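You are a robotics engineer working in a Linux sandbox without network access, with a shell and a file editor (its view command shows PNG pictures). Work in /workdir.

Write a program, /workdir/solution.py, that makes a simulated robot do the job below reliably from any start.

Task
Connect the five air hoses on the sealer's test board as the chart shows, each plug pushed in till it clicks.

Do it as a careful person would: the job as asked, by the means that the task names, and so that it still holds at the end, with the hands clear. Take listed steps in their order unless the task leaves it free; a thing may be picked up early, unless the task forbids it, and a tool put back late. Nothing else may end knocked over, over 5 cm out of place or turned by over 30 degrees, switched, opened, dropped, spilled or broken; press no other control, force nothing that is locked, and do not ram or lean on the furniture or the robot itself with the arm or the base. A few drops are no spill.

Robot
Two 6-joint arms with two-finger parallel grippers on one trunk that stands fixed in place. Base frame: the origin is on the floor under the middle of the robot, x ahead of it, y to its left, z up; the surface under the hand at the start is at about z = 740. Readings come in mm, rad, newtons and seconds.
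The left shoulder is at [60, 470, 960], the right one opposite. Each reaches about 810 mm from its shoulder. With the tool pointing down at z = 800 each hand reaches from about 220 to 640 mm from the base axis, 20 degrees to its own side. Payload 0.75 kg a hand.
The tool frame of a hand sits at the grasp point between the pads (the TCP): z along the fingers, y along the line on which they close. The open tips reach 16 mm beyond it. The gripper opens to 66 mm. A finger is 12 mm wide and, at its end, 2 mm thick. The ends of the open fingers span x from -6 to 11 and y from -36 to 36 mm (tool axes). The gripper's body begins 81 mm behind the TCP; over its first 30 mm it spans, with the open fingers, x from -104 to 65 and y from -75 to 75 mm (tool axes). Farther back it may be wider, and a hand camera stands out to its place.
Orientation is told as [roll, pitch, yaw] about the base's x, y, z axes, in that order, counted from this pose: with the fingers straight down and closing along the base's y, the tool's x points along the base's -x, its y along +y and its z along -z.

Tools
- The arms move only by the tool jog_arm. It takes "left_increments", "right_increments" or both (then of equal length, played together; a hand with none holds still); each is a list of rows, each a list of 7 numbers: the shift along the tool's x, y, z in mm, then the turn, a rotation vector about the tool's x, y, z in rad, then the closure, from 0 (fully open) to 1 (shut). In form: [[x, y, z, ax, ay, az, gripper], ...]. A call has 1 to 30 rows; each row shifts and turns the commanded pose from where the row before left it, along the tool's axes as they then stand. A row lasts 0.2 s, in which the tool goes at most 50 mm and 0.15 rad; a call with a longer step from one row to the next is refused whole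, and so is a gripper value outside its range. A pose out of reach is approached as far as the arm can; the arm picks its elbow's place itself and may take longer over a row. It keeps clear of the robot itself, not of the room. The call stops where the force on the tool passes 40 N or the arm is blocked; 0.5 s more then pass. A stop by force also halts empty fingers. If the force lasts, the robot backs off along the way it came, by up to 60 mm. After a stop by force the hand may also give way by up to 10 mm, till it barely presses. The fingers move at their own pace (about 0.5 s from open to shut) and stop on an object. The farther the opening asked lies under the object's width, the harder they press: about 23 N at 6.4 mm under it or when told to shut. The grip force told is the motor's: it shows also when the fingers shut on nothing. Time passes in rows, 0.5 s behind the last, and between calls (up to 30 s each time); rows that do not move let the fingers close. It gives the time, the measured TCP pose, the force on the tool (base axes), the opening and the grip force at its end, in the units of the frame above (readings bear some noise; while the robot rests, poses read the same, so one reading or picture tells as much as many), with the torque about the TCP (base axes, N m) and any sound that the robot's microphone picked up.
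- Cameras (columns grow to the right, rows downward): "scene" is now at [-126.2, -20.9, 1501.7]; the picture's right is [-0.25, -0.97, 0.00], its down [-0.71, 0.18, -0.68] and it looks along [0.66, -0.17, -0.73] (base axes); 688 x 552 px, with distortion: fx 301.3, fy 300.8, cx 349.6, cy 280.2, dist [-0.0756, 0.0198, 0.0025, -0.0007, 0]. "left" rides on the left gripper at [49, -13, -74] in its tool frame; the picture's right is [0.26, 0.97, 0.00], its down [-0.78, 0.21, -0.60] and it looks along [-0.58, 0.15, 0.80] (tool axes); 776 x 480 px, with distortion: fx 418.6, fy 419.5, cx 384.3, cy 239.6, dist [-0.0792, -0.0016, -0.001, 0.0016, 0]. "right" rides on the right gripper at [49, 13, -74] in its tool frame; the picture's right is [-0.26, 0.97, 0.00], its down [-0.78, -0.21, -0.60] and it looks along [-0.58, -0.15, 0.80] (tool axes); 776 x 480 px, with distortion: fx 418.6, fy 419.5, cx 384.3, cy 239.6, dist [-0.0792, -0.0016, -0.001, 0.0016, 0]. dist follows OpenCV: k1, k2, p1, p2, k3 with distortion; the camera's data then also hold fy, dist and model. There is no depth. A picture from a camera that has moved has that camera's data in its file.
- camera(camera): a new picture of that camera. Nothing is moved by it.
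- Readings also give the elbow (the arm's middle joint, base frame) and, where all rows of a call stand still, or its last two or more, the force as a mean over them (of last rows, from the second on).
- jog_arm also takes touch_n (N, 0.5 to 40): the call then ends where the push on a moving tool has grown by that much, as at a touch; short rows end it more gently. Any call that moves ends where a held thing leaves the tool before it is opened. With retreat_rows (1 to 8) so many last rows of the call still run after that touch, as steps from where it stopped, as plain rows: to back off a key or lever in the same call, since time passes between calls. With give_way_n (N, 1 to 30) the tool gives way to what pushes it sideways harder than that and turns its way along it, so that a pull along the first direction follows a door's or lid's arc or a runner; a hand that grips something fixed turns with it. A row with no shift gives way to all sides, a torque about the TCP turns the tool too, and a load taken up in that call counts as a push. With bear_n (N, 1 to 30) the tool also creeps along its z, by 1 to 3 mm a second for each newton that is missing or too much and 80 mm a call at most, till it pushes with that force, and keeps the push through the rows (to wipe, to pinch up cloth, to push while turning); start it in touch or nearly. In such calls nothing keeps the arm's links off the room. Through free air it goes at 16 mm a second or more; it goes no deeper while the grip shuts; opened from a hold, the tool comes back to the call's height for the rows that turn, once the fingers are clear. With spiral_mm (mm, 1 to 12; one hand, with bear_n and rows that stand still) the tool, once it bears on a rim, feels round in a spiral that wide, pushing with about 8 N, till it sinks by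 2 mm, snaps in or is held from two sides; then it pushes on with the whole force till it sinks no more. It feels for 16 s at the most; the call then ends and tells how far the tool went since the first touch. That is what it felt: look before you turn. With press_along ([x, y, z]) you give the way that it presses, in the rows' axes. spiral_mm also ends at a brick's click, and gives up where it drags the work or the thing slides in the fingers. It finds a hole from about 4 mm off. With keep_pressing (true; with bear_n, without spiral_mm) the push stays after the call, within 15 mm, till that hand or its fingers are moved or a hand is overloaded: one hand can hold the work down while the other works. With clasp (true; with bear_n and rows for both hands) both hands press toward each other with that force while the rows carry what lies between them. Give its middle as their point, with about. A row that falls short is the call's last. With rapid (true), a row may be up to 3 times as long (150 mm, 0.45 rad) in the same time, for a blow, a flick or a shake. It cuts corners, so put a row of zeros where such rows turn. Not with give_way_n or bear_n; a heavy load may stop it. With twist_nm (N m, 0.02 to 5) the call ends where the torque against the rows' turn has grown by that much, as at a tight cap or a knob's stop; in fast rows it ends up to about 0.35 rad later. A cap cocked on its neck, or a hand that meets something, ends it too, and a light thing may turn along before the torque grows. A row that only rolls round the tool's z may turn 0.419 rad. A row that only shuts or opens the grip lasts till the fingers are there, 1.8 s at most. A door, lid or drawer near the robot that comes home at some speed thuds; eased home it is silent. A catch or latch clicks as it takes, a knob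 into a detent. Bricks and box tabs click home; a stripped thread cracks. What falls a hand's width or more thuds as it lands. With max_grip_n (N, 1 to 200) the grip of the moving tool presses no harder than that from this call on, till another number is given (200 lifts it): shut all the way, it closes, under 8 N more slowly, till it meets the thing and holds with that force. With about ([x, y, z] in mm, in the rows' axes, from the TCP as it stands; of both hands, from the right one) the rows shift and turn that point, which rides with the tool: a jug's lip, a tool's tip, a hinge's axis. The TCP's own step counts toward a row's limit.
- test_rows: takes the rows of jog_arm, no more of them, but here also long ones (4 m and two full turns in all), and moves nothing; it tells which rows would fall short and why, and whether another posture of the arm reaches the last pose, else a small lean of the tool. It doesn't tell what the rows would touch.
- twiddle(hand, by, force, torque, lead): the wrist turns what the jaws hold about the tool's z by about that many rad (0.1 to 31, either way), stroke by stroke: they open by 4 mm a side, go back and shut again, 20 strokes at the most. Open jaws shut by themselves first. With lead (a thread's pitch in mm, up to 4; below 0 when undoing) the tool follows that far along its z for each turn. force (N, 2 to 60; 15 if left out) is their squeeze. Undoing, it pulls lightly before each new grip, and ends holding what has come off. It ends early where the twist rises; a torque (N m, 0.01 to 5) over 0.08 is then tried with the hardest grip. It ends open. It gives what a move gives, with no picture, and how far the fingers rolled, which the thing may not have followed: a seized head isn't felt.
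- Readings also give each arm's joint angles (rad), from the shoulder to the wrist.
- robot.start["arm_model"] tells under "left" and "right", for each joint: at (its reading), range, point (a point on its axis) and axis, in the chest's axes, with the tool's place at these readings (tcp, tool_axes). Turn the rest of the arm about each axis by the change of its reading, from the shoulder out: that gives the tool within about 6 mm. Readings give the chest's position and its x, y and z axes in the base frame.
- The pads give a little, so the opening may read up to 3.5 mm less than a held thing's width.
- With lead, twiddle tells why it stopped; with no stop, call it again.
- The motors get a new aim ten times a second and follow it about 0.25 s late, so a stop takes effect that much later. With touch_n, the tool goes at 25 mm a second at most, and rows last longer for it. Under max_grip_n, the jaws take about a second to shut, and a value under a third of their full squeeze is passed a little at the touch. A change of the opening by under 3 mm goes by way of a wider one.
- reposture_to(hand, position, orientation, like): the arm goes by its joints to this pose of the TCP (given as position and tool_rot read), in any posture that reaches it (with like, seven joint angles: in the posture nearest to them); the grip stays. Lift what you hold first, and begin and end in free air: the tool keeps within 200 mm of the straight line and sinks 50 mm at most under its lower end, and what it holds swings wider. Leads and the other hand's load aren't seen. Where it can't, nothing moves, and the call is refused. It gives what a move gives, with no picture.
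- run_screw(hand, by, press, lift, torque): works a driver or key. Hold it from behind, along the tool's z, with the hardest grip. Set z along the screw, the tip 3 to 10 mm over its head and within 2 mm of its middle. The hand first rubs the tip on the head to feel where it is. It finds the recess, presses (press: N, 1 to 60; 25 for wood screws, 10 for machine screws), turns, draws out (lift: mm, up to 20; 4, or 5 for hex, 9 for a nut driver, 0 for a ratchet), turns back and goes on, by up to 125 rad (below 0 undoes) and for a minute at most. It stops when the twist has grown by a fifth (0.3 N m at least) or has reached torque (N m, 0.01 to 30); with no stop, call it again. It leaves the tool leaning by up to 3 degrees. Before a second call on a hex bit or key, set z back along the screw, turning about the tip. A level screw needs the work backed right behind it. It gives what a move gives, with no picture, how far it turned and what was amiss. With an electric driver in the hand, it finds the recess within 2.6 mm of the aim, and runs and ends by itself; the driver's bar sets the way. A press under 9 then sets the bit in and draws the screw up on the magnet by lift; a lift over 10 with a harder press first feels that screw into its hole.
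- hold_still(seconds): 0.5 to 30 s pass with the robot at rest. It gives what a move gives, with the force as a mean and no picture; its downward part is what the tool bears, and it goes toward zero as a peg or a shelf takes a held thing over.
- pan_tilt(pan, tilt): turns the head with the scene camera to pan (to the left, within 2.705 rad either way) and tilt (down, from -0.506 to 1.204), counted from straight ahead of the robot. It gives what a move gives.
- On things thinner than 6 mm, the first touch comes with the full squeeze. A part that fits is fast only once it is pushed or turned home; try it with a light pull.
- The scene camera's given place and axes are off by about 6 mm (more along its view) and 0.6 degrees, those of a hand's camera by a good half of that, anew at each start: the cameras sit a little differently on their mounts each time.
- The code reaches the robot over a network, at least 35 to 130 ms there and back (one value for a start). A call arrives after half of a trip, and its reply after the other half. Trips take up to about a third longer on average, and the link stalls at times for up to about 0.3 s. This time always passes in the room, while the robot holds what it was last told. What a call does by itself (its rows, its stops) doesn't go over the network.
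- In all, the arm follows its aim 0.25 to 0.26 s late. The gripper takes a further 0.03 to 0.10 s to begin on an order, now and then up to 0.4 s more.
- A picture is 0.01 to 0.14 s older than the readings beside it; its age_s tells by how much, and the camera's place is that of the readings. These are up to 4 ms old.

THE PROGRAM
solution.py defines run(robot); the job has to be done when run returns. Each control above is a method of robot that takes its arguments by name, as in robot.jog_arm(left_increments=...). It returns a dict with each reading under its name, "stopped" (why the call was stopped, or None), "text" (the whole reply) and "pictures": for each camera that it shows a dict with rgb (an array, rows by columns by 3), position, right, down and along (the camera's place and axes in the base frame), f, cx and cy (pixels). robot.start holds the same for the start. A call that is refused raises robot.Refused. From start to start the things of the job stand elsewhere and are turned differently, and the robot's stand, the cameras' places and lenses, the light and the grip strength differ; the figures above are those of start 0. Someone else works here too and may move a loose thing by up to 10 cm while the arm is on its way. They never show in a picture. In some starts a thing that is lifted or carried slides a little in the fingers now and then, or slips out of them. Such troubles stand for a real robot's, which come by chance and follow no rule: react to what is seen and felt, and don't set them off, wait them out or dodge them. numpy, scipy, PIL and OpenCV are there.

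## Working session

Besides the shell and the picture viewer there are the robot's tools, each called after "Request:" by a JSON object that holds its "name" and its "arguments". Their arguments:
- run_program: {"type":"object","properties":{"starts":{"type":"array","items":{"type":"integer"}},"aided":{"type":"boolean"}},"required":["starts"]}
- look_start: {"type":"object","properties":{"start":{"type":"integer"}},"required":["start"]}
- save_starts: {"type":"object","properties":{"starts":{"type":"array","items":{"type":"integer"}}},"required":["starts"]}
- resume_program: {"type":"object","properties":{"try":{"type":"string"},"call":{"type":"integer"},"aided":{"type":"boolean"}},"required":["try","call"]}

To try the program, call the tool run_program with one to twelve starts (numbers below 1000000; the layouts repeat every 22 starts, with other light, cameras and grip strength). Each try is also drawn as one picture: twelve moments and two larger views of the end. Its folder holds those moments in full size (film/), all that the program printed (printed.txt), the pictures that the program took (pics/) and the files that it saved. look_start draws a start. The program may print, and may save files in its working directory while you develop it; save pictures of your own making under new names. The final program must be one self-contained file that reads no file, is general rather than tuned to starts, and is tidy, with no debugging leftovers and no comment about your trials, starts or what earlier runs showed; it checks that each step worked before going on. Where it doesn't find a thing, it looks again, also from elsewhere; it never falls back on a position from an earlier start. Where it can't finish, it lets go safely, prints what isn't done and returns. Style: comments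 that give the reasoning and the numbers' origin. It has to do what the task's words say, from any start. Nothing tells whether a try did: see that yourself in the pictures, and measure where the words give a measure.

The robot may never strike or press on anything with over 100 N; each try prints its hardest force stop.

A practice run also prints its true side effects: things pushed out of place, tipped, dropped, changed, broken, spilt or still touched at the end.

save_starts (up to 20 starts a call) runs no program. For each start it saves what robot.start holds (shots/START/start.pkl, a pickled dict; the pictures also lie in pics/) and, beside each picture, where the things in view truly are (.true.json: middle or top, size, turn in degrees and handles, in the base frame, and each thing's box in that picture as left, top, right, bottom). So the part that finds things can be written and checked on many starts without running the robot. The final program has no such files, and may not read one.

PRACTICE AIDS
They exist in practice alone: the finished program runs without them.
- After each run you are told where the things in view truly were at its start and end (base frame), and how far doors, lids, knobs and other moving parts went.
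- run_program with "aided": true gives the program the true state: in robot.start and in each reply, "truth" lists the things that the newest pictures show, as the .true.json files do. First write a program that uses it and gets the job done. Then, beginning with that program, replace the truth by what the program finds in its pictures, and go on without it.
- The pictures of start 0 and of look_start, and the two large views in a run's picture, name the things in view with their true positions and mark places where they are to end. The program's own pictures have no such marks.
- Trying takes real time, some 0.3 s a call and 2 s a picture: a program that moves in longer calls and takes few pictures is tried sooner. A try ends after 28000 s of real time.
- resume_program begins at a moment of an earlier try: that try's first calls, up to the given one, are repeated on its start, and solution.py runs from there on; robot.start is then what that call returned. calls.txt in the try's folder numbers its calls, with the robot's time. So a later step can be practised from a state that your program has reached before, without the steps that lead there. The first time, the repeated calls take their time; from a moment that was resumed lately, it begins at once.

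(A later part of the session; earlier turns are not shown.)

Request:
{"name": "run_program", "arguments": {"starts": [163449,121,143,165,187,209], "aided": true}}

```text
start 163449: the program ran to its end; ended at 141 s after 83 calls; force stops 0; side effects: none; picture: runs/023_start163449/film.png
truly, at the start (base frame, mm): black air hose middle [335.0, -231.0, 744.0]; black hose plug middle [351.0, -84.0, 747.0], turned 109.0 degrees; black hose plug middle [318.0, -378.0, 747.0], turned 67.0 degrees; blue air hose middle [312.0, 111.0, 743.0]; blue hose plug middle [326.0, 288.0, 747.0], turned 95.0 degrees; blue hose plug middle [296.0, -67.0, 747.0], turned 118.0 degrees; red air hose middle [308.0, -421.0, 743.0]; red hose plug middle [256.0, -251.0, 747.0], turned 125.0 degrees; red hose plug middle [361.0, -591.0, 747.0], turned 127.0 degrees; yellow air hose middle [239.0, 36.0, 743.0]; yellow hose plug middle [268.0, 211.0, 747.0], turned 104.0 degrees; green air hose middle [368.0, -435.0, 744.0]; green hose plug middle [307.0, -268.0, 747.0], turned -75.0 degrees; green hose plug middle [433.0, -601.0, 747.0], turned 125.0 degrees
truly, at the end (base frame, mm): black air hose middle [449.0, -213.0, 804.0]; black hose plug middle [445.0, -130.0, 797.0], turned 1.0 degrees; black hose plug middle [374.0, -313.0, 750.0], turned -102.0 degrees; blue air hose middle [312.0, 111.0, 743.0]; blue hose plug middle [326.0, 288.0, 747.0], turned 95.0 degrees; blue hose plug middle [296.0, -67.0, 747.0], turned 118.0 degrees; red air hose middle [308.0, -421.0, 743.0]; red hose plug middle [256.0, -251.0, 747.0], turned 124.0 degrees; red hose plug middle [361.0, -591.0, 747.0], turned 127.0 degrees; yellow air hose middle [239.0, 36.0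, 743.0]; yellow hose plug middle [268.0, 211.0, 747.0], turned 104.0 degrees; green air hose middle [352.0, -443.0, 744.0]; green hose plug middle [303.0, -273.0, 747.0], turned 7.0 degrees; green hose plug middle [432.0, -601.0, 747.0], turned -149.0 degrees; air line chart middle [729.0, -227.0, 873.0], turned -91.0 degrees
IN P; gap 53

start 121: the program ran to its end; ended at 138 s after 81 calls; force stops 0; side effects: none; picture: runs/023_start121/film.png
truly, at the start (base frame, mm): black air hose middle [335.0, -231.0, 744.0]; black hose plug middle [351.0, -84.0, 747.0], turned 109.0 degrees; black hose plug middle [318.0, -378.0, 747.0], turned 67.0 degrees; blue air hose middle [312.0, 111.0, 743.0]; blue hose plug middle [326.0, 288.0, 747.0], turned 95.0 degrees; blue hose plug middle [296.0, -67.0, 747.0], turned 118.0 degrees; red air hose middle [308.0, -421.0, 743.0]; red hose plug middle [256.0, -251.0, 747.0], turned 125.0 degrees; red hose plug middle [361.0, -591.0, 747.0], turned 127.0 degrees; yellow air hose middle [239.0, 36.0, 743.0]; yellow hose plug middle [268.0, 211.0, 747.0], turned 104.0 degrees; green air hose middle [368.0, -435.0, 744.0]; green hose plug middle [307.0, -268.0, 747.0], turned -75.0 degrees; green hose plug middle [433.0, -601.0, 747.0], turned 125.0 degrees
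truly, at the end (base frame, mm): black air hose middle [446.0, -207.0, 798.0]; black hose plug middle [445.0, -130.0, 797.0], turned -1.0 degrees; black hose plug middle [362.0, -293.0, 748.0], turned -70.0 degrees; blue air hose middle [312.0, 111.0, 743.0]; blue hose plug middle [326.0, 288.0, 747.0], turned 95.0 degrees; blue hose plug middle [296.0, -67.0, 747.0], turned 118.0 degrees; red air hose middle [308.0, -421.0, 743.0]; red hose plug middle [256.0, -251.0, 747.0], turned 124.0 degrees; red hose plug middle [361.0, -591.0, 747.0], turned 127.0 degrees; yellow air hose middle [239.0, 36.0, 743.0]; yellow hose plug middle [268.0, 211.0, 747.0], turned 104.0 degrees; green air hose middle [349.0, -443.0, 744.0]; green hose plug middle [301.0, -273.0, 747.0], turned 6.0 degrees; green hose plug middle [431.0, -599.0, 747.0], turned -149.0 degrees; air line chart middle [729.0, -227.0, 873.0], turned -91.0 degrees
IN P; gap 46

start 143: the program ran to its end; ended at 143 s after 83 calls; force stops 0; side effects: none; picture: runs/023_start143/film.png
truly, at the start (base frame, mm): black air hose middle [335.0, -231.0, 744.0]; black hose plug middle [351.0, -84.0, 747.0], turned 109.0 degrees; black hose plug middle [318.0, -378.0, 747.0], turned 67.0 degrees; blue air hose middle [312.0, 111.0, 743.0]; blue hose plug middle [326.0, 288.0, 747.0], turned 95.0 degrees; blue hose plug middle [296.0, -67.0, 747.0], turned 118.0 degrees; red air hose middle [308.0, -421.0, 743.0]; red hose plug middle [256.0, -251.0, 747.0], turned 125.0 degrees; red hose plug middle [361.0, -591.0, 747.0], turned 127.0 degrees; yellow air hose middle [239.0, 36.0, 743.0]; yellow hose plug middle [268.0, 211.0, 747.0], turned 104.0 degrees; green air hose middle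 [368.0, -435.0, 744.0]; green hose plug middle [307.0, -268.0, 747.0], turned -75.0 degrees; green hose plug middle [433.0, -601.0, 747.0], turned 125.0 degrees
truly, at the end (base frame, mm): black air hose middle [449.0, -214.0, 804.0]; black hose plug middle [445.0, -130.0, 797.0], turned -4.0 degrees; black hose plug middle [374.0, -314.0, 750.0], turned -96.0 degrees; blue air hose middle [312.0, 111.0, 743.0]; blue hose plug middle [326.0, 288.0, 747.0], turned 95.0 degrees; blue hose plug middle [296.0, -67.0, 747.0], turned 118.0 degrees; red air hose middle [308.0, -421.0, 743.0]; red hose plug middle [256.0, -251.0, 747.0], turned 124.0 degrees; red hose plug middle [361.0, -591.0, 747.0], turned 127.0 degrees; yellow air hose middle [239.0, 36.0, 743.0]; yellow hose plug middle [268.0, 211.0, 747.0], turned 104.0 degrees; green air hose middle [342.0, -439.0, 744.0]; green hose plug middle [280.0, -272.0, 747.0], turned -160.0 degrees; green hose plug middle [409.0, -604.0, 747.0], turned 22.0 degrees; air line chart middle [729.0, -227.0, 873.0], turned -91.0 degrees
IN P; gap 61

start 165: the program ran to its end; ended at 146 s after 82 calls; force stops 0; side effects: none; picture: runs/023_start165/film.png
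truly, at the start (base frame, mm): black air hose middle [335.0, -231.0, 744.0]; black hose plug middle [351.0, -84.0, 747.0], turned 109.0 degrees; black hose plug middle [318.0, -378.0, 747.0], turned 67.0 degrees; blue air hose middle [312.0, 111.0, 743.0]; blue hose plug middle [326.0, 288.0, 747.0], turned 95.0 degrees; blue hose plug middle [296.0, -67.0, 747.0], turned 118.0 degrees; red air hose middle [308.0, -421.0, 743.0]; red hose plug middle [256.0, -251.0, 747.0], turned 125.0 degrees; red hose plug middle [361.0, -591.0, 747.0], turned 127.0 degrees; yellow air hose middle [239.0, 36.0, 743.0]; yellow hose plug middle [268.0, 211.0, 747.0], turned 104.0 degrees; green air hose middle [368.0, -435.0, 744.0]; green hose plug middle [307.0, -268.0, 747.0], turned -75.0 degrees; green hose plug middle [433.0, -601.0, 747.0], turned 125.0 degrees
truly, at the end (base frame, mm): black air hose middle [431.0, -210.0, 798.0]; black hose plug middle [445.0, -130.0, 797.0], turned -3.0 degrees; black hose plug middle [343.0, -304.0, 750.0], turned -87.0 degrees; blue air hose middle [312.0, 111.0, 743.0]; blue hose plug middle [326.0, 288.0, 747.0], turned 95.0 degrees; blue hose plug middle [296.0, -67.0, 747.0], turned 118.0 degrees; red air hose middle [308.0, -421.0, 743.0]; red hose plug middle [256.0, -251.0, 747.0], turned 124.0 degrees; red hose plug middle [361.0, -591.0, 747.0], turned 127.0 degrees; yellow air hose middle [239.0, 36.0, 743.0]; yellow hose plug middle [268.0, 211.0, 747.0], turned 104.0 degrees; green air hose middle [363.0, -436.0, 744.0]; green hose plug middle [323.0, -266.0, 748.0], turned -160.0 degrees; green hose plug middle [448.0, -589.0, 747.0], turned 35.0 degrees; air line chart middle [729.0, -227.0, 873.0], turned -91.0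 degrees
IN P; gap 6

start 187: the program ran to its end; ended at 149 s after 86 calls; force stops 0; side effects: none; picture: runs/023_start187/film.png
truly, at the start (base frame, mm): black air hose middle [335.0, -231.0, 744.0]; black hose plug middle [351.0, -84.0, 747.0], turned 109.0 degrees; black hose plug middle [318.0, -378.0, 747.0], turned 67.0 degrees; blue air hose middle [312.0, 111.0, 743.0]; blue hose plug middle [326.0, 288.0, 747.0], turned 95.0 degrees; blue hose plug middle [296.0, -67.0, 747.0], turned 118.0 degrees; red air hose middle [308.0, -421.0, 743.0]; red hose plug middle [256.0, -251.0, 747.0], turned 125.0 degrees; red hose plug middle [361.0, -591.0, 747.0], turned 127.0 degrees; yellow air hose middle [239.0, 36.0, 743.0]; yellow hose plug middle [268.0, 211.0, 747.0], turned 104.0 degrees; green air hose middle [368.0, -435.0, 744.0]; green hose plug middle [307.0, -268.0, 747.0], turned -75.0 degrees; green hose plug middle [433.0, -601.0, 747.0], turned 125.0 degrees
truly, at the end (base frame, mm): black air hose middle [441.0, -207.0, 798.0]; black hose plug middle [445.0, -130.0, 797.0], turned -3.0 degrees; black hose plug middle [348.0, -286.0, 748.0], turned -75.0 degrees; blue air hose middle [312.0, 111.0, 743.0]; blue hose plug middle [326.0, 288.0, 747.0], turned 95.0 degrees; blue hose plug middle [296.0, -67.0, 747.0], turned 118.0 degrees; red air hose middle [308.0, -421.0, 743.0]; red hose plug middle [256.0, -251.0, 747.0], turned 124.0 degrees; red hose plug middle [361.0, -591.0, 747.0], turned 127.0 degrees; yellow air hose middle [239.0, 36.0, 743.0]; yellow hose plug middle [268.0, 211.0, 747.0], turned 104.0 degrees; green air hose middle [348.0, -442.0, 745.0]; green hose plug middle [287.0, -274.0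, 747.0], turned 18.0 degrees; green hose plug middle [418.0, -605.0, 747.0], turned -152.0 degrees; air line chart middle [729.0, -227.0, 873.0], turned -91.0 degrees
IN P; gap 40

start 209: the program ran to its end; ended at 154 s after 95 calls; force stops 0; side effects: none; picture: runs/023_start209/film.png
truly, at the start (base frame, mm): black air hose middle [335.0, -231.0, 744.0]; black hose plug middle [351.0, -84.0, 747.0], turned 109.0 degrees; black hose plug middle [318.0, -378.0, 747.0], turned 67.0 degrees; blue air hose middle [312.0, 111.0, 743.0]; blue hose plug middle [326.0, 288.0, 747.0], turned 95.0 degrees; blue hose plug middle [296.0, -67.0, 747.0], turned 118.0 degrees; red air hose middle [308.0, -421.0, 743.0]; red hose plug middle [256.0, -251.0, 747.0], turned 125.0 degrees; red hose plug middle [361.0, -591.0, 747.0], turned 127.0 degrees; yellow air hose middle [239.0, 36.0, 743.0]; yellow hose plug middle [268.0, 211.0, 747.0], turned 104.0 degrees; green air hose middle [368.0, -435.0, 744.0]; green hose plug middle [307.0, -268.0, 747.0], turned -75.0 degrees; green hose plug middle [433.0, -601.0, 747.0], turned 125.0 degrees
truly, at the end (base frame, mm): black air hose middle [448.0, -207.0, 798.0]; black hose plug middle [445.0, -130.0, 797.0], turned -2.0 degrees; black hose plug middle [362.0, -290.0, 748.0], turned -73.0 degrees; blue air hose middle [312.0, 111.0, 743.0]; blue hose plug middle [326.0, 288.0, 747.0], turned 95.0 degrees; blue hose plug middle [296.0, -67.0, 747.0], turned 118.0 degrees; red air hose middle [308.0, -421.0, 743.0]; red hose plug middle [256.0, -251.0, 747.0], turned 124.0 degrees; red hose plug middle [361.0, -591.0, 747.0], turned 127.0 degrees; yellow air hose middle [239.0, 36.0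, 743.0]; yellow hose plug middle [268.0, 211.0, 747.0], turned 104.0 degrees; green air hose middle [345.0, -446.0, 745.0]; green hose plug middle [284.0, -278.0, 747.0], turned 18.0 degrees; green hose plug middle [417.0, -609.0, 747.0], turned -151.0 degrees; air line chart middle [729.0, -227.0, 873.0], turned -91.0 degrees
IN P; gap 55
```

```bash
cd /workdir; python - <<'E'
import glob,cv2,numpy as np
cols=[]
for d in sorted(glob.glob('runs/023_start*')):
    fs=sorted(glob.glob(d+'/d*_bob.jpg'))+glob.glob(d+'/d*_top.jpg')
    ims=[cv2.resize(cv2.imread(f)[170:290,330:450],(300,300),interpolation=cv2.INTER_CUBIC) for f in fs]
    ims.append(cv2.resize(cv2.imread(sorted(glob.glob(d+'/d*_plug_black.jpg'))[-1])[0:400,190:590],(300,300),interpolation=cv2.INTER_AREA))
    cv2.putText(ims[0],d.split('start')[1],(3,15),0,0.55,(0,255,255),1); cols.append(np.vstack(ims))
cv2.imwrite('tmp/bob.png',np.hstack(cols))
E
```

```text
(no output)
```

View /workdir/tmp/bob.png

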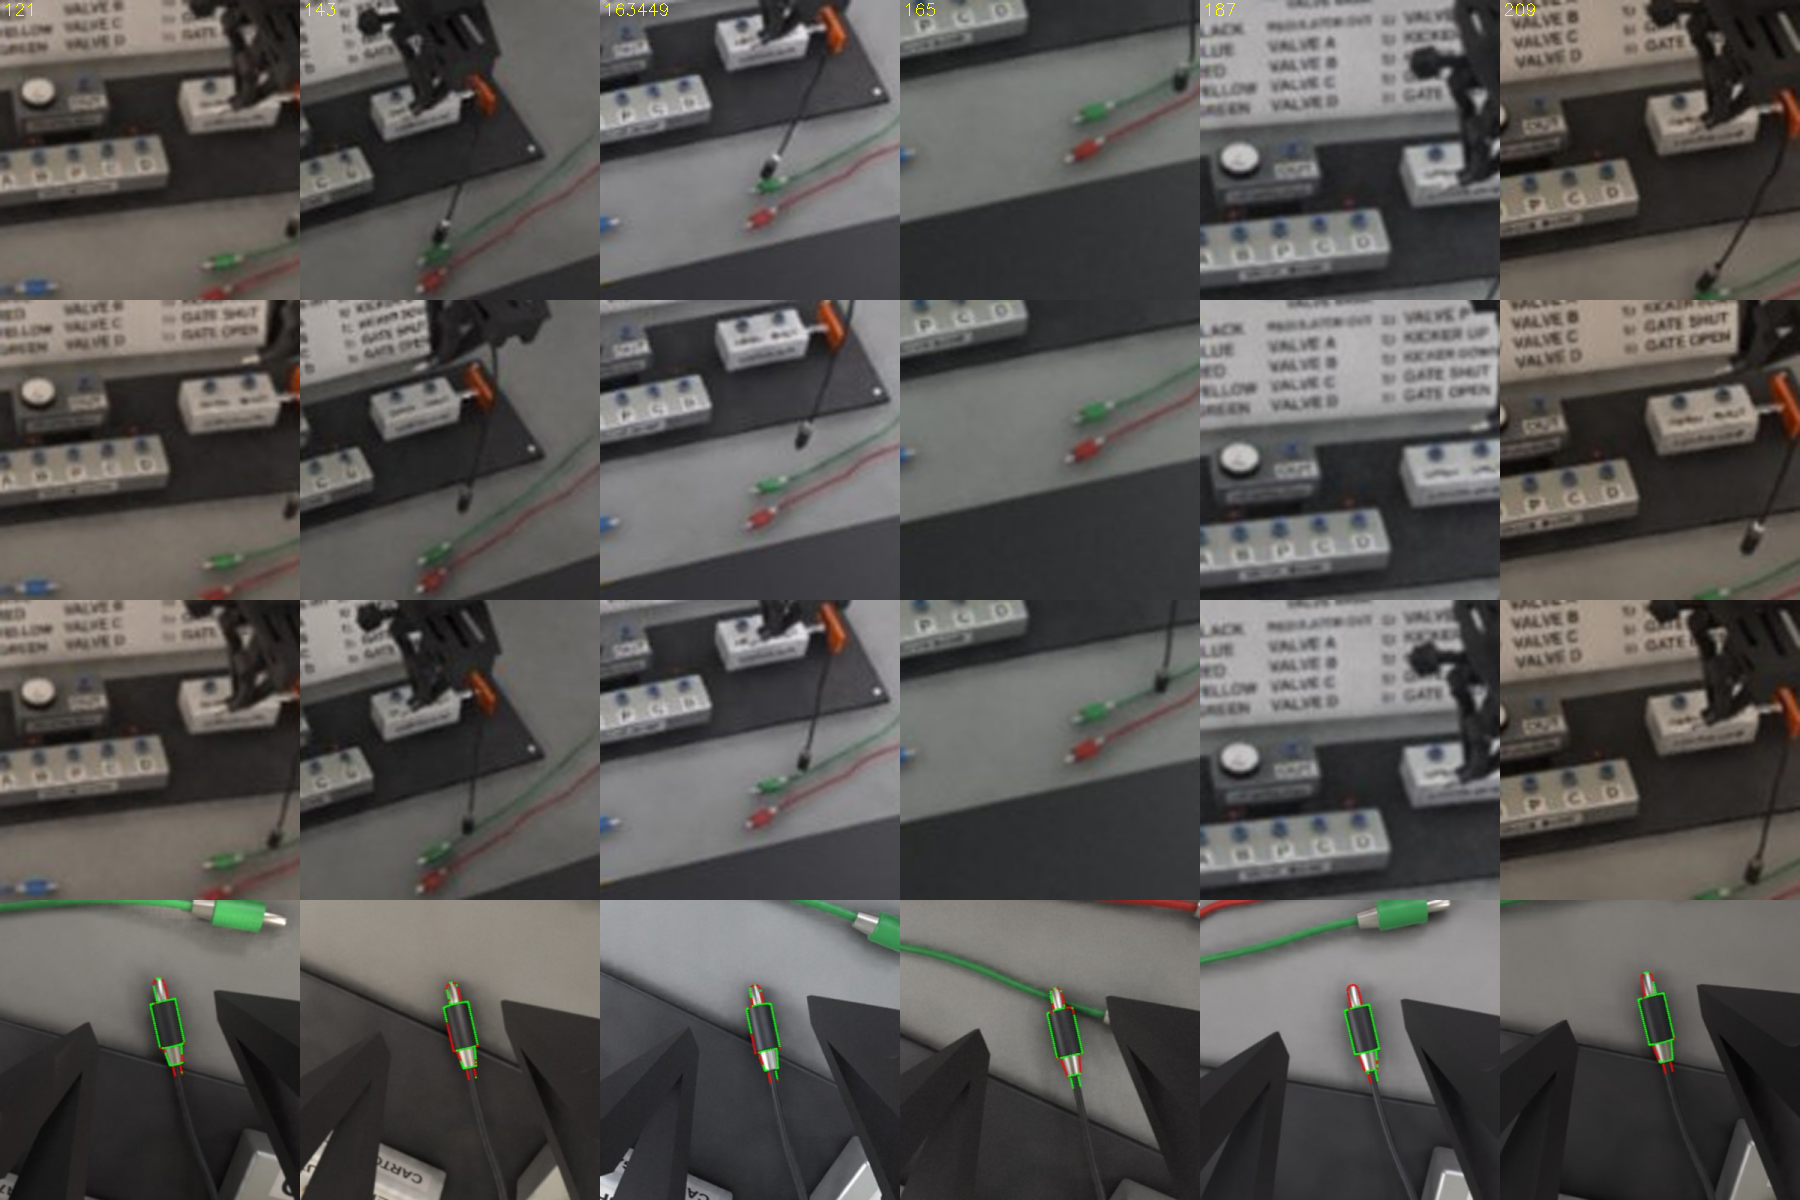

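```bash
cd /workdir && ls dev dev/src && diff -r dev/src_bak6 dev/src; wc -l dev/src/*.py; md5sum tmp/final_v2.py solution.py
```

```text
dev:
along.py
ba0.pkl
bias.py
boards.pkl
brief.sh
build.sh
devlog.py
drops.py
ed.py
exp1.py
exp2.py
exp3.py
exp4.py
exp5.py
exp6.py
exp7.py
exp8.py
exp_common.py
final.py
kin.py
lib.py
mont.py
moved.py
ortho.py
overs.py
regr.py
sec.sh
sheet.py
src
src_bak1
src_bak2
src_bak3
src_bak4
src_bak5
src_bak6
t1.py
t10.py
t11.py
t12.py
t13.py
t14.py
t15.py
t16.py
t17.py
t18.py
t19.py
t2.py
t20.py
t21.py
t22.py
t23.py
t24.py
t25.py
t26.py
t27.py
t28.py
t3.py
t30.py
t31.py
t32.py
t33.py
t34.py
t4.py
t5.py
t6.py
t7.py
t8.py
t9.py
trail.py
x_drop.py
x_force.py
x_lift.py

dev/src:
a_geometry.py
b_edges.py
c_shapes.py
d_kinematics.py
e_arm.py
f_bench.py
g_finding.py
h_planning.py
i_job.py
diff -r dev/src_bak6/i_job.py dev/src/i_job.py
440a441,444
>         # Some 75 mm higher and back, by the shoulder: a hose that hangs on the lower plug drops off.
>         for raised in (0.17, 0):
>             SHOW('bob', arm.link.picture('scene'))
>             arm.follow([joints - [0, raised, 0, 0, 0, 0]], 0.4)
    97 dev/src/a_geometry.py
   293 dev/src/b_edges.py
   126 dev/src/c_shapes.py
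    68 dev/src/d_kinematics.py
   220 dev/src/e_arm.py
   178 dev/src/f_bench.py
   263 dev/src/g_finding.py
   235 dev/src/h_planning.py
   558 dev/src/i_job.py
  2038 total
13477caa3441d7f31eda2a6d6e8ed136  tmp/final_v2.py
d3affc583bfc8452e14a511cf06efed5  solution.py
```

```bash
cd /workdir && cat dev/src/i_job.py
```

```text
# ---------------------------------------------------------------------------
# The robot at the bench: getting about, looking, and calibrating the arms.
# ---------------------------------------------------------------------------

# Views of the board that calibrate the right arm (the left one's are mirrored):
# y on the board, distance, pitch and heading.  They span the postures of the job.
CALIBRATION_VIEWS = ((-110, 300, -10, 15), (-90, 220, -20, -75), (-60, 200, 10, -30),
                     (-80, 210, 35, 0), (-120, 210, 30, 60), (-80, 200, 0, 90), (-60, 220, -30, 75))
PARKED = {side: postures(side, pose(DOWN, SHOULDERS[side] + [290, 0, 50]))[0] for side in SIDES}
BENDING_JOINTS = [0, 1, 2, 4]   # the two rolls may trade angle where the wrist is nearly straight


class Station:
    """Both arms, and what is known of the bench."""

    def __init__(self, robot):
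        self.link = Link(robot)
        self.arms = [Arm(self.link, side) for side in SIDES]
        self.arm = None     # the arm that is out over the table; the other one is parked
        self.bench = self.clutter = None

    def reach(self, arm, joints, vias=(), tether=None):
        """Takes an arm to a posture by a clear way, and checks that it got there."""
        for by_way_of in (vias, (), ()):
            path = self.bench.route(arm, joints, by_way_of, tether)
            if not path:
                raise Mishap(f"no clear way for the {arm.side} arm")
            try:
                arm.follow(path, 1.0 if arm.hold is None else 0.8)
            except CutShort:   # as where the wrist passes through straight: go on from there
                continue
            # A lag far beyond friction's means that the aim is not where it is reckoned to be.
            lag = arm.aim_joints - arm.joints - FRICTION_LEADS.mean(0)
            LOG('  travel', arm.side, len(path), np.round(joints / DEG), 'lag', np.round(1e3 * lag))
            if arm.aim_known and np.abs(lag[BENDING_JOINTS]).max() < 0.045:
                return
            arm.take_aim()
        if np.abs(joints - arm.joints)[BENDING_JOINTS].max() > 0.1:
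            raise Mishap(f"the {arm.side} arm does not get there")

    def park(self):
        if self.arm:
            self.reach(self.arm, PARKED[self.arm.side])
            self.arm.take_aim()
            self.arm = None

    def travel(self, arm, joints, vias=(), tether=None):
        """Like reach, but the other arm is parked first."""
        if arm is not self.arm:
            self.park()
        self.arm = arm
        self.reach(arm, joints, vias, tether)

    def aim_camera(self, arm, *wish):
        """Brings the open hand to a viewpoint; tells whether it got there."""
        joints = viewpoint(self.bench, arm, *wish)
        if joints is None:
            return False
        try:
            self.travel(arm, joints)
            if arm.jaws != FULL_OPENING:
                arm.set_jaws(FULL_OPENING)
        except Mishap as mishap:
            print(f"A view is left out: {mishap}")
            return False
        return True

    def let_go(self, arm, way, widest):
        """Opens the fingers and draws the hand back this way (tool axes), both as far as there is room."""
        arm.hold = None
        least = min(0, self.bench.room(arm, arm.joints, GRASP_OPENING)) - 2
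        arm.set_jaws(next(opening for opening in np.linspace(widest, GRASP_OPENING, 5)
                          if self.bench.room(arm, arm.joints, opening) > least))
        path = arm.straight(arm.tool @ pose(None, way))
        arm.follow(list(itertools.takewhile(
            lambda joints: self.bench.room(arm, joints, arm.jaws) > least, path)), 0.4)

    def look(self, arm):
        view = arm.look()
        self.clutter.note(view)
        return view

    def prepare(self):
        """Finds the board, if need be with the head turned elsewhere, and calibrates both arms."""
        for arm in self.arms:   # they begin high above everything; parked, they leave the view free
            arm.follow(list(np.linspace(arm.joints, PARKED[arm.side], 5)[1:]), 0.8)
            arm.take_aim()
        board = find_board(self.link.picture("scene"))
        for pan in (0.0, -0.3, 0.3):
            if board is None:
                self.link.call("pan_tilt", pan=pan, tilt=0.85)
                board = find_board(self.link.picture("scene"))
        if board is None:
            raise Mishap("the test board was not found")
        LOG('board', board[:3, 3])
        self.bench = Bench(board)
        self.clutter = Clutter(self.bench)
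        for arm in self.arms:
            self.calibrate(arm)

    def sight_board(self, arm, view):
        """Fits the board in a hand's picture and learns from it; gives the fit or None."""
        joints, board = arm.joints, self.bench.board

        def camera(errors):
            return arm.tool_at(joints, errors) @ arm.mount(errors)

        slopes = arm.slopes(camera)
        cov = 1.5 * slopes @ arm.error_cov @ slopes.T + spread(0.4 * DEG, 2)
        fit = Fit(view, board_edges, inverse(view.frame) @ board, cov, np.eye(4)).run()
        LOG('  ', SHOW('board', view, fit), 'board', fit.share, int(fit.support), fit.step[:3] / DEG, fit.step[3:])
        if fit.share < 0.35 or fit.support < 60:   # no better than chance, or too little of it in view
            return None
        arm.learn(camera, board @ inverse(fit.frame), 4 * fit.cov + spread(0.05 * DEG, 0.3))
        view.frame = camera(arm.errors)
        return fit

    def calibrate(self, arm):
        """The readings are off by degrees, so the arm's errors are found by looking at the board."""
        sense, views = SIDES[arm.side], []
        for y, distance, pitch, heading in 2 * CALIBRATION_VIEWS:
            target = apply(self.bench.board, [-20, sense * y, 40])
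            if (len(arm.sightings) < len(CALIBRATION_VIEWS)
                    and self.aim_camera(arm, target, distance, pitch * DEG, sense * heading * DEG)):
                views.append(arm.look())
                if self.sight_board(arm, views[-1]):
                    self.clutter.note(views[-1])
        if len(arm.sightings) < 4:
            raise Mishap(f"the {arm.side} camera does not find the board")
        # The fingers' outline tells where the camera sits on the hand.
        view = views[0]
        view.rgb, view.open[:] = finger_silhouette(views), 1
        fit = Fit(view, lambda eye: finger_edges(FULL_OPENING, eye), inverse(arm.mount()),
                  spread(0.2 * DEG, 1.5), np.eye(4)).run()
        if fit.share > 0.4:
            arm.learn(arm.mount, inverse(fit.frame), 4 * fit.cov + spread(0.1 * DEG, 0.4))
        LOG(SHOW('fingers', view, fit), 'fingers', fit.share, fit.step[3:], arm.errors / np.r_[[DEG] * 8, [1] * 6, [DEG] * 3, 1, 1, 1])


# ---------------------------------------------------------------------------
# One plug into one socket.
# ---------------------------------------------------------------------------

MOST_PUSH = 20.0   # N; the click takes about 10
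LIGHT_GRIP, FULL_GRIP = 3, 200   # N
ATTEMPTS = 8       # grasps for one socket, before the other hoses get their turn


class Connection:
    """Brings a loose plug of a hose into a socket.  `near` is where to begin looking for it."""

    def __init__(self, station, hose, socket, near):
        self.station, self.bench = station, station.bench
        self.colour, self.length, self.socket, self.near = hose.colour, hose.length, socket, near
        self.mouth = self.bench.mouth(socket)
        # The bends over both plugs take up some 50 mm of the hose.
        self.tether = next((Tether(self.bench.mouth(other) + 20 * EZ, hose.length - 50)
                            for other in hose.sockets if other in self.bench.seated), None)
        # The arm that inserts the first plug lays the second one on its own side.
        second_side = "left" if SOCKETS[hose.sockets[1]][1] > SOCKETS[socket][1] else "right"
        self.planner = Planner(self.bench, station.arms, socket, self.tether,
                               SIDES if self.tether else [second_side])
        self.other_end = None   # where the hose's other plug is, roughly

    @property
    def arm(self):
        return self.station.arm

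    def make(self):
        if not any(self.attempt(self.search()) for _ in range(ATTEMPTS)):
            raise Mishap("too many attempts")
        try:
            self.station.let_go(self.arm, -50 * EZ, GRASP_OPENING)
        finally:
            self.bench.add_plug(self.socket)
        SAY('IN', self.socket, SHOW('in', self.arm.look()))

    def attempt(self, grasp):
        """Tells whether the plug is home; if it is not, the hand ends empty."""
        self.near = grasp.plug[:3, 3]
        try:
            grasp = self.hover(grasp)
            self.other_end = self.tether.anchor if self.tether else apply(grasp.plug, -self.length * EZ)
            if self.deliver(self.pick(grasp)):
                return True
        except Mishap as mishap:
            self.report(mishap)
        self.planner.tried.append(grasp)
        self.free_hand()
        return False

    def report(self, mishap):
        print(f"{self.colour} hose to {self.socket}: {mishap}")

    def hose_gaps(self, points):
        return self.station.clutter.gaps(points, self.colour)

    # -- finding and grasping the plug --

    def search(self):
        """Looks over the table, outward from `near`, till it sees a plug that can be grasped.

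        If that one is doubtful or awkward, up to three more views may show a better one."""
        unseen = apply(self.bench.board, MAP[20::25, 20::25].reshape(-1, 3) + 12 * EZ)
        unseen = unseen[self.bench.gaps(unseen) > 2]
        around = 25 * np.array([EX, -EX, EY, -EY])
        best, patience, near, second_looks = None, 4, self.near, []
        while len(unseen) and patience:
            target = unseen[np.argmin(norm(unseen - near))]
            unseen = unseen[norm(unseen - target) > 45]
            # The arm on the target's side looks; within 120 mm of the middle, the one that is out.
            arm = min(self.station.arms, key=lambda a: SIDES[a.side] * target[1] - 240 * (a is self.arm))
            if not self.station.aim_camera(arm, target, 310, -20 * DEG):
                continue
            view = self.station.look(arm)
            unseen = unseen[[not (view.shows(view.project(place + around)).all()
                                  and in_plain_sight(view, self.bench, place)) for place in unseen]]
            fits = loose_plugs(view, self.bench, self.colour)
            LOG(' ', SHOW('search ' + self.colour, view, *fits), 'search', np.round(target[:2]), [(np.round(f.pose[:3, 3]), np.round(f.pose[:3, 2], 1), round(f.share, 2)) for f in fits])
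            for fit in fits:
                place, grasp = fit.pose[:3, 3], self.planner.grasp(fit.pose)
                doubt = 40 * max(0, 0.42 - fit.share)
                if (doubt or grasp is None) and all(norm(place - other) > 25 for other in second_looks):
                    second_looks.append(place)   # it is seen better in the middle of a picture
                    near, unseen = place, np.r_[unseen, [place]]
                elif not self.tether:
                    near = apply(fit.pose, -self.length * EZ)   # its other end, should this one not do
                if grasp is None:
                    continue
                doubt += 2 * len(self.planner.tried_at(fit.pose))
                if not self.tether:   # a hose that lies by the plug, or over its neck, may come along
                    neck = apply(fit.pose, np.outer(range(-70, 20, 5), EZ))
                    doubt += 2 * (self.hose_gaps(neck).min() < 12)
                if best is None or grasp.cost + doubt < best.cost:
                    best = grasp._replace(cost=grasp.cost + doubt)
                if not doubt and (self.tether or grasp.cost < min(self.planner.ease.values()) + 2.5):
                    patience = 1
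            patience -= best is not None
        if best is None:
            raise Mishap("no plug found that can be grasped")
        return best

    def hover(self, grasp):
        """Goes over the plug and looks again: someone may have moved it.  Gives the grasp."""
        for last in (False, False, True):
            arm, joints = grasp.arm, hover_posture(self.bench, grasp)
            LOG(' pick', arm.side, self.colour, grasp.plug[:3, 3], grasp.plug[:3, 2], 'slant', grasp.slant / DEG, 'lean', grasp.lean / DEG, 'along', grasp.along, grasp.opening, 'cost', grasp.cost)
            arm.jaws = LOOK_OPENING
            self.station.travel(arm, joints)
            view = self.station.look(arm)
            fit = fit_loose_plug(view, self.bench, self.colour, grasp.plug, 6)
            LOG('  ', SHOW('plug ' + self.colour, view, fit), 'plug', fit.share, fit.found, fit.pose[:3, 3], fit.pose[:3, 2] / DEG)
            if not fit.found:
                raise Mishap("the plug does not lie where it was seen")
            turned = fit.pose[:3, 2] @ grasp.plug[:3, 2] < np.cos((30 if last else 14) * DEG)
            grasp = grasp._replace(plug=fit.pose)
            if not turned and hover_posture(self.bench, grasp) is not None:
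                return grasp
            grasp = self.planner.grasp(fit.pose)
            if grasp is None:
                break
        raise Mishap("no grasp suits the plug")

    def pick(self, grasp):
        """Grasps the plug after a last look from close by, and lifts it; gives the colours beside it."""
        arm = self.arm
        arm.jaws = grasp.opening
        # 28 mm back, the fingertips are still a centimetre above the plug.
        arm.follow(arm.straight(backed(grasp_pose(self.bench, grasp)[0], 28)), 0.5)
        view = self.station.look(arm)
        fit = fit_plug(view, self.colour, grasp.plug, spread([0.1, 0.08, 0.001], [2, 2.5, 2.5]))
        LOG('  ', SHOW('close ' + self.colour, view, fit), 'close', fit.share, fit.found, fit.pose[:3, 3], fit.pose[:3, 2] / DEG)
        if not fit.found:
            raise Mishap("the plug is no longer under the hand")
        # Fingertips that stay over another hose cannot pinch it along with the plug.  A steep
        # grasp is shallow too, as the plug works 3 mm deeper into the pads when it is pivoted.
        crowded = self.hose_gaps(apply(fit.pose, grasp.along * EZ)) < grasp.opening / 2 + 5
        steep = grasp.slant > INSERTING_SLANTS[1]
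        tool, bite = grasp_pose(self.bench, grasp._replace(plug=fit.pose), crowded or steep)
        joints = nearby_posture(arm, tool, arm.joints)
        if joints is None or self.bench.room(arm, joints, grasp.opening) < -3:
            raise Mishap("the hand has no room at the plug")
        for distance in (19, 9):
            arm.creep(backed(tool, distance))
        # A leaning hand stands on one finger; a light push lets it sink as the jaws shut.
        sink = 0.5 * (grasp.opening - 2 * SLEEVE_RADIUS) * abs(np.tan(grasp.lean))
        arm.creep(backed(tool, 0.3 - sink), push=0)
        LOG('   down', 'CROWDED' * int(crowded), (inverse(arm.tool) @ fit.pose)[:3, 3], (inverse(tool) @ fit.pose)[:3, 3], arm.link.readings[arm.side + '_force'])
        # By stages, so that the plug is nudged to the middle first.
        arm.set_jaws(*[opening for opening in (16, 12, 0) if opening < grasp.opening - 3])
        LOG('   shut', arm.opening, arm.link.readings[arm.side + '_finger_force'], arm.link.readings[arm.side + '_force'])
        arm.hold = planned_hold(grasp.slant, grasp.along) @ pose(None, (bite + sink - FULL_BITE) * EX)
        self.check_grip()
        arm.follow(arm.straight(backed(tool, 35)), 0.3)
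        view = arm.look()
        self.sight_held_plug(view)
        return colours_beside(view, arm.tool @ arm.hold, self.colour)

    def check_grip(self):
        if self.arm.opening < 3.5:   # the stem, the thinnest part of a plug, reads 4.5
            self.arm.hold = None
            raise Mishap("the plug is not in the fingers")

    def sight_held_plug(self, view):
        """Measures how the plug sits in the fingers: it may slide and pivot there."""
        arm = self.arm
        self.check_grip()
        for scale in (1, 2.5):
            cov = spread([0.025, 0.09 * scale, 0.001], [1.5 * scale, 0.7, 2.5 * scale])
            fit = fit_plug(view, self.colour, arm.tool @ arm.hold, cov, ANY_CHANGE)
            if fit.found and fit.share > 0.35:
                break
        if fit.found:
            arm.hold = inverse(arm.tool) @ fit.pose
        LOG('  ', SHOW('held ' + self.colour, view, fit), 'held', fit.share, fit.found, 'w', arm.opening, arm.hold[:3, 3], slant_of(arm.hold) / DEG)
        if not fit.found:
            raise Mishap("the plug is not seen in the fingers")

    def held_by_sleeve(self):
        """Whether the sleeve, which reads 12.5 to 13 mm, is between the pads, and nothing else.

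        Pads more than 5 mm ahead of its middle would meet the socket's collar before the click."""
        return 11.5 < self.arm.opening < 14 and -9 < along_of(self.arm.hold) < 5

    def firmly_held(self):
        """Whether the plug lies well within the pads, at an angle with which it can be inserted."""
        slant = slant_of(self.arm.hold)
        bite = 5 * abs(np.cos(slant)) - apply(inverse(self.arm.hold), FINGER_TIP.mean(0))[0]
        LOG('   firm', self.arm.opening, bite, along_of(self.arm.hold))
        return (self.held_by_sleeve() and bite > FIRM_BITE - 2
                and INSERTING_SLANTS[0] < slant < INSERTING_SLANTS[1])

    # -- setting it down again --

    def set_down(self, regrip):
        """Sets the plug on the table, still in the fingers; tells whether there was a place for that."""
        arm = self.arm
        self.check_grip()
        found = self.planner.setting_down(arm, self.other_end, self.hose_gaps, regrip)
        if found is None:
            return False
        tool, above = found
        SAY('re' if regrip else 'lay', self.socket, (tool @ arm.hold)[:3, 3], (tool @ arm.hold)[:3, 2] / DEG)
        self.station.travel(arm, above, tether=self.tether)
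        arm.follow(arm.straight(shifted(tool, 10 * EZ)), 0.4)
        arm.creep(tool, push=0.3)
        LOG('   set', arm.tool[:3, 3] - tool[:3, 3], arm.link.readings[arm.side + '_force'])
        self.check_grip()
        self.near = tool[:3, 3]
        return True

    def regrip(self):
        """Brings the grip to the best slant; tells whether that could be tried.

        The plug is held lightly on the table, and pivots between the pads as the hand tips over."""
        arm = self.arm
        if (self.planner.ease[arm] == np.inf or slant_of(arm.hold) < 0 or not self.held_by_sleeve()
                or not self.set_down(regrip=True)):
            return False
        held = arm.tool @ arm.hold
        plug = lying([*held[:2, 3], TABLE_Z + SLEEVE_RADIUS], np.arctan2(held[1, 2], held[0, 2]))
        arm.hold = planned_hold(BEST_SLANT, along_of(arm.hold))
        tool = plug @ inverse(arm.hold)
        try:
            arm.limit_grip(LIGHT_GRIP)
            LOG('   light', arm.opening, arm.link.readings[arm.side + '_finger_force'], arm.link.readings[arm.side + '_force'])
            arm.follow(arm.straight(tool), 0.4)
            LOG('   tipped', arm.tool[:3, 3] - tool[:3, 3], arm.opening, arm.link.readings[arm.side + '_force'], arm.hold[:3, 3])
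            arm.creep(tool, push=5)   # slides the pads down to a full bite
            LOG('   pressed', arm.tool[:3, 3] - tool[:3, 3], arm.opening, arm.link.readings[arm.side + '_force'])
        finally:
            arm.limit_grip(FULL_GRIP)
        arm.follow(arm.straight(backed(tool, 35)), 0.3)
        self.sight_held_plug(arm.look())
        return True

    def free_hand(self):
        """Lays down what is still held, where the inserting arm can take it, and draws the hand back."""
        try:
            if self.arm.hold is not None:
                self.set_down(regrip=False)
        except Mishap as mishap:
            self.report(mishap)
        if self.arm.jaws < LOOK_OPENING:
            self.near = self.arm.tool[:3, 3]
            # Wider than a plug is long, or its hose may swing it round and wedge it in the gap.
            self.station.let_go(self.arm, HOVER * TOWARD_CAMERA, 50)

    # -- carrying and inserting it --

    def entry(self):
        """The best way into the socket with the plug as it is held, if there is one."""
        arm = self.arm
        if not self.firmly_held():
            return None
        return best_entry(entries(self.bench, arm, arm.hold, self.mouth), arm.joints)

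    def deliver(self, neighbours):
        """Carries the held plug to the socket and inserts it; tells whether it is home."""
        untangled = self.tether is not None
        for _ in range(4):
            entry = self.entry() or (self.regrip() and self.entry())
            if not entry:
                break
            if not untangled:
                self.lift_clear(neighbours)
                untangled = True
                continue
            LOG(' carry', self.socket, entry.heading / DEG, entry.cost)
            # Coming from the front keeps the hose off the other sockets.
            front = apply(self.bench.board, [PLATE[0][0] - 30, SOCKETS[self.socket][1], 0])
            in_line = self.mouth - norm(front - self.mouth) * about(2, entry.heading)[:, 0]
            self.station.travel(self.arm, entry.joints, (front, in_line), self.tether)
            if self.insert(entry.heading):
                return True
            if self.firmly_held():   # a fresh grasp may do better
                break
        return False

    def lift_clear(self, neighbours):
        """Lifts the whole hose out from among the others, to hang over the place for its other end.

        A hose that lay across it would else be scooped up onto the board."""
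        arm, outward = self.arm, -SIDES[self.arm.side]
        # That place is a hose's length from the socket, off the board, on the arm's own side.
        spot = self.mouth + (self.length - 10) * about(2, outward * 125 * DEG)[:, 0]
        options = []
        # Side-on is best: the hand is then farthest from the table's edge, should the plug slip.
        for heading in np.array([90, 75, 60]) * DEG:
            top = pose(facing(outward * heading, 0), [*spot[:2], TABLE_Z + self.length + 20])
            top = top @ pose(None, 80 * EX)   # the hose bows out this far from the fingers
            options += [(turning_cost(arm.joints, joints) + awkwardness(joints) - heading, joints)
                        for joints in arm.postures(top)]
        if not options:
            raise Mishap("the hose cannot be lifted clear")
        joints = min(options, key=lambda option: option[0])[1]
        self.station.travel(arm, joints)
        self.other_end = spot
        # Some 75 mm higher and back, by the shoulder: a hose that hangs on the lower plug drops off.
        for raised in (0.17, 0):
            SHOW('bob', arm.link.picture('scene'))
            arm.follow([joints - [0, raised, 0, 0, 0, 0]], 0.4)
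        view = arm.look()
        self.sight_held_plug(view)
        LOG(' top', arm.tool[:3, 3], np.round(arm.tool[:2, 0], 2), spot, neighbours, colours_beside(view, arm.tool @ arm.hold, self.colour), SHOW('top', arm.link.picture('scene')))
        if neighbours & colours_beside(view, arm.tool @ arm.hold, self.colour):
            raise Mishap("another hose has come along")

    def tip(self):
        return apply(self.arm.tool @ self.arm.hold, PLUG_TIP * EZ)

    def sight_socket(self):
        """Measures the held plug and the socket in one picture; gives the socket's mouth."""
        view = self.arm.look()
        fit = self.station.sight_board(self.arm, view)
        self.sight_held_plug(view)
        return apply(view.frame @ fit.frame, SOCKETS[self.socket]) if fit else self.mouth

    def insert(self, heading):
        """Inserts the held plug, beginning before the socket; tells whether it is home."""
        arm, mouth = self.arm, self.sight_socket()
        if not self.firmly_held():
            return False
        arm.creep(over_mouth(mouth, heading, arm.hold, 17))
        # The camera is least sure of distance, and puts the mouth about 1 mm too far off.
        # If the tip meets the rim, it is tried farther and nearer.
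        for before in (1.1, 0.4, -1.4, 2.6):
            if not self.firmly_held():
                break
            arm.creep(over_mouth(mouth, heading, arm.hold, 10))
            aim = self.sight_socket() - before * about(2, heading)[:, 0]
            LOG('   try', -before, 0)
            for height in (6.5, 4, 3, 2.5):   # each step down mends what friction left of the last
                arm.creep(over_mouth(aim, heading, arm.hold, height))
                LOG('    over', self.tip() - aim)
                if height < 5 and norm((self.tip() - aim)[:2]) < 1:
                    break
            if self.push_home(aim, heading):
                return True
            mouth = self.sight_socket()
            depth = mouth[2] - self.tip()[2]
            LOG('   MISS depth', depth)
            # It may have slid into the hole as the push eased, or have clicked unheard.
            if depth > 1.8 and (self.push_home(mouth, heading) or depth > SEAT_DEPTH - 0.5):
                return True
            for _ in range(8):   # out again, straight and gently
                if self.tip()[2] < mouth[2] + 4:
                    arm.creep(shifted(arm.tool, 4 * EZ), push=-1 - max(depth, 0) / 2)
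            if depth > SEAT_DEPTH / 2:   # the aim was right, so something is in the way, such as the hose
                break
        return False

    def push_home(self, mouth, heading):
        """Pushes straight down, some 2 N harder at each step; tells whether the plug clicked."""
        arm, push, heard = self.arm, 0.0, ""
        depth = mouth[2] - self.tip()[2]
        for _ in range(25):
            push, heard = arm.creep(over_mouth(mouth, heading, arm.hold, -depth - 2), max(push, 0) + 1)
            depth = mouth[2] - self.tip()[2]
            LOG('    push', self.tip() - mouth, push, arm.opening, heard)
            # On the collar's rim the tip seems 2 mm deep at the most, as the pads give.
            on_rim = push > 5.5 and depth < 3.2
            if on_rim or push > MOST_PUSH or depth > SEAT_DEPTH + 4 or arm.opening < 9 or "snap" in heard:
                break
        if "snap" in heard:   # on to its stop; then a light pull shows whether it is fast
            arm.creep(shifted(arm.tool, -EZ), push + 2)
            LOG('    stop', self.tip() - mouth)
            arm.creep(shifted(arm.tool, EZ), push=-5)
            LOG('    pull', depth - mouth[2] + self.tip()[2])
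        arm.creep(arm.tool, push=0)
        return "snap" in heard and mouth[2] - self.tip()[2] > depth - 2.5


# ---------------------------------------------------------------------------
# The job.
# ---------------------------------------------------------------------------

Hose = namedtuple("Hose", "colour sockets length")
# The chart's five lines, with each hose's free length.  The valve end goes in first,
# so that the other end stays on the open table; inner sockets come before outer ones.
CHART = (Hose("black", ("valve P", "regulator OUT"), 252),
         Hose("blue", ("valve A", "kicker UP"), 312),
         Hose("green", ("valve D", "gate OPEN"), 312),
         Hose("red", ("valve B", "kicker DOWN"), 312),
         Hose("yellow", ("valve C", "gate SHUT"), 312))


def connect(station, hose):
    near = apply(station.bench.board, [-200, 0, 0])
    for socket in hose.sockets:
        if socket not in station.bench.seated:
            LOG('==', hose.colour, socket, station.link.readings['time_s'])
            connection = Connection(station, hose, socket, near)
            connection.make()
            trailing = connection.other_end - connection.mouth
            near = connection.mouth + unit(trailing) * min(norm(trailing), hose.length - 40)


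def run(robot):
    station = Station(robot)
    try:
        station.prepare()
        for hose in 2 * CHART:   # a hose that gave trouble gets a second turn
            try:
                connect(station, hose)
            except Mishap as mishap:
                print(f"{hose.colour} hose: {mishap}")
                LOG('MISHAP', mishap)
        station.park()
    except Mishap as mishap:
        print(mishap)
    SHOW('end', station.link.picture('scene'))
    seated = station.bench.seated if station.bench else set()
    missing = [f"{hose.colour} hose to {socket}"
               for hose in CHART for socket in hose.sockets if socket not in seated]
    print("Not done: " + ", ".join(missing) if missing else "All five hoses are connected.")
```

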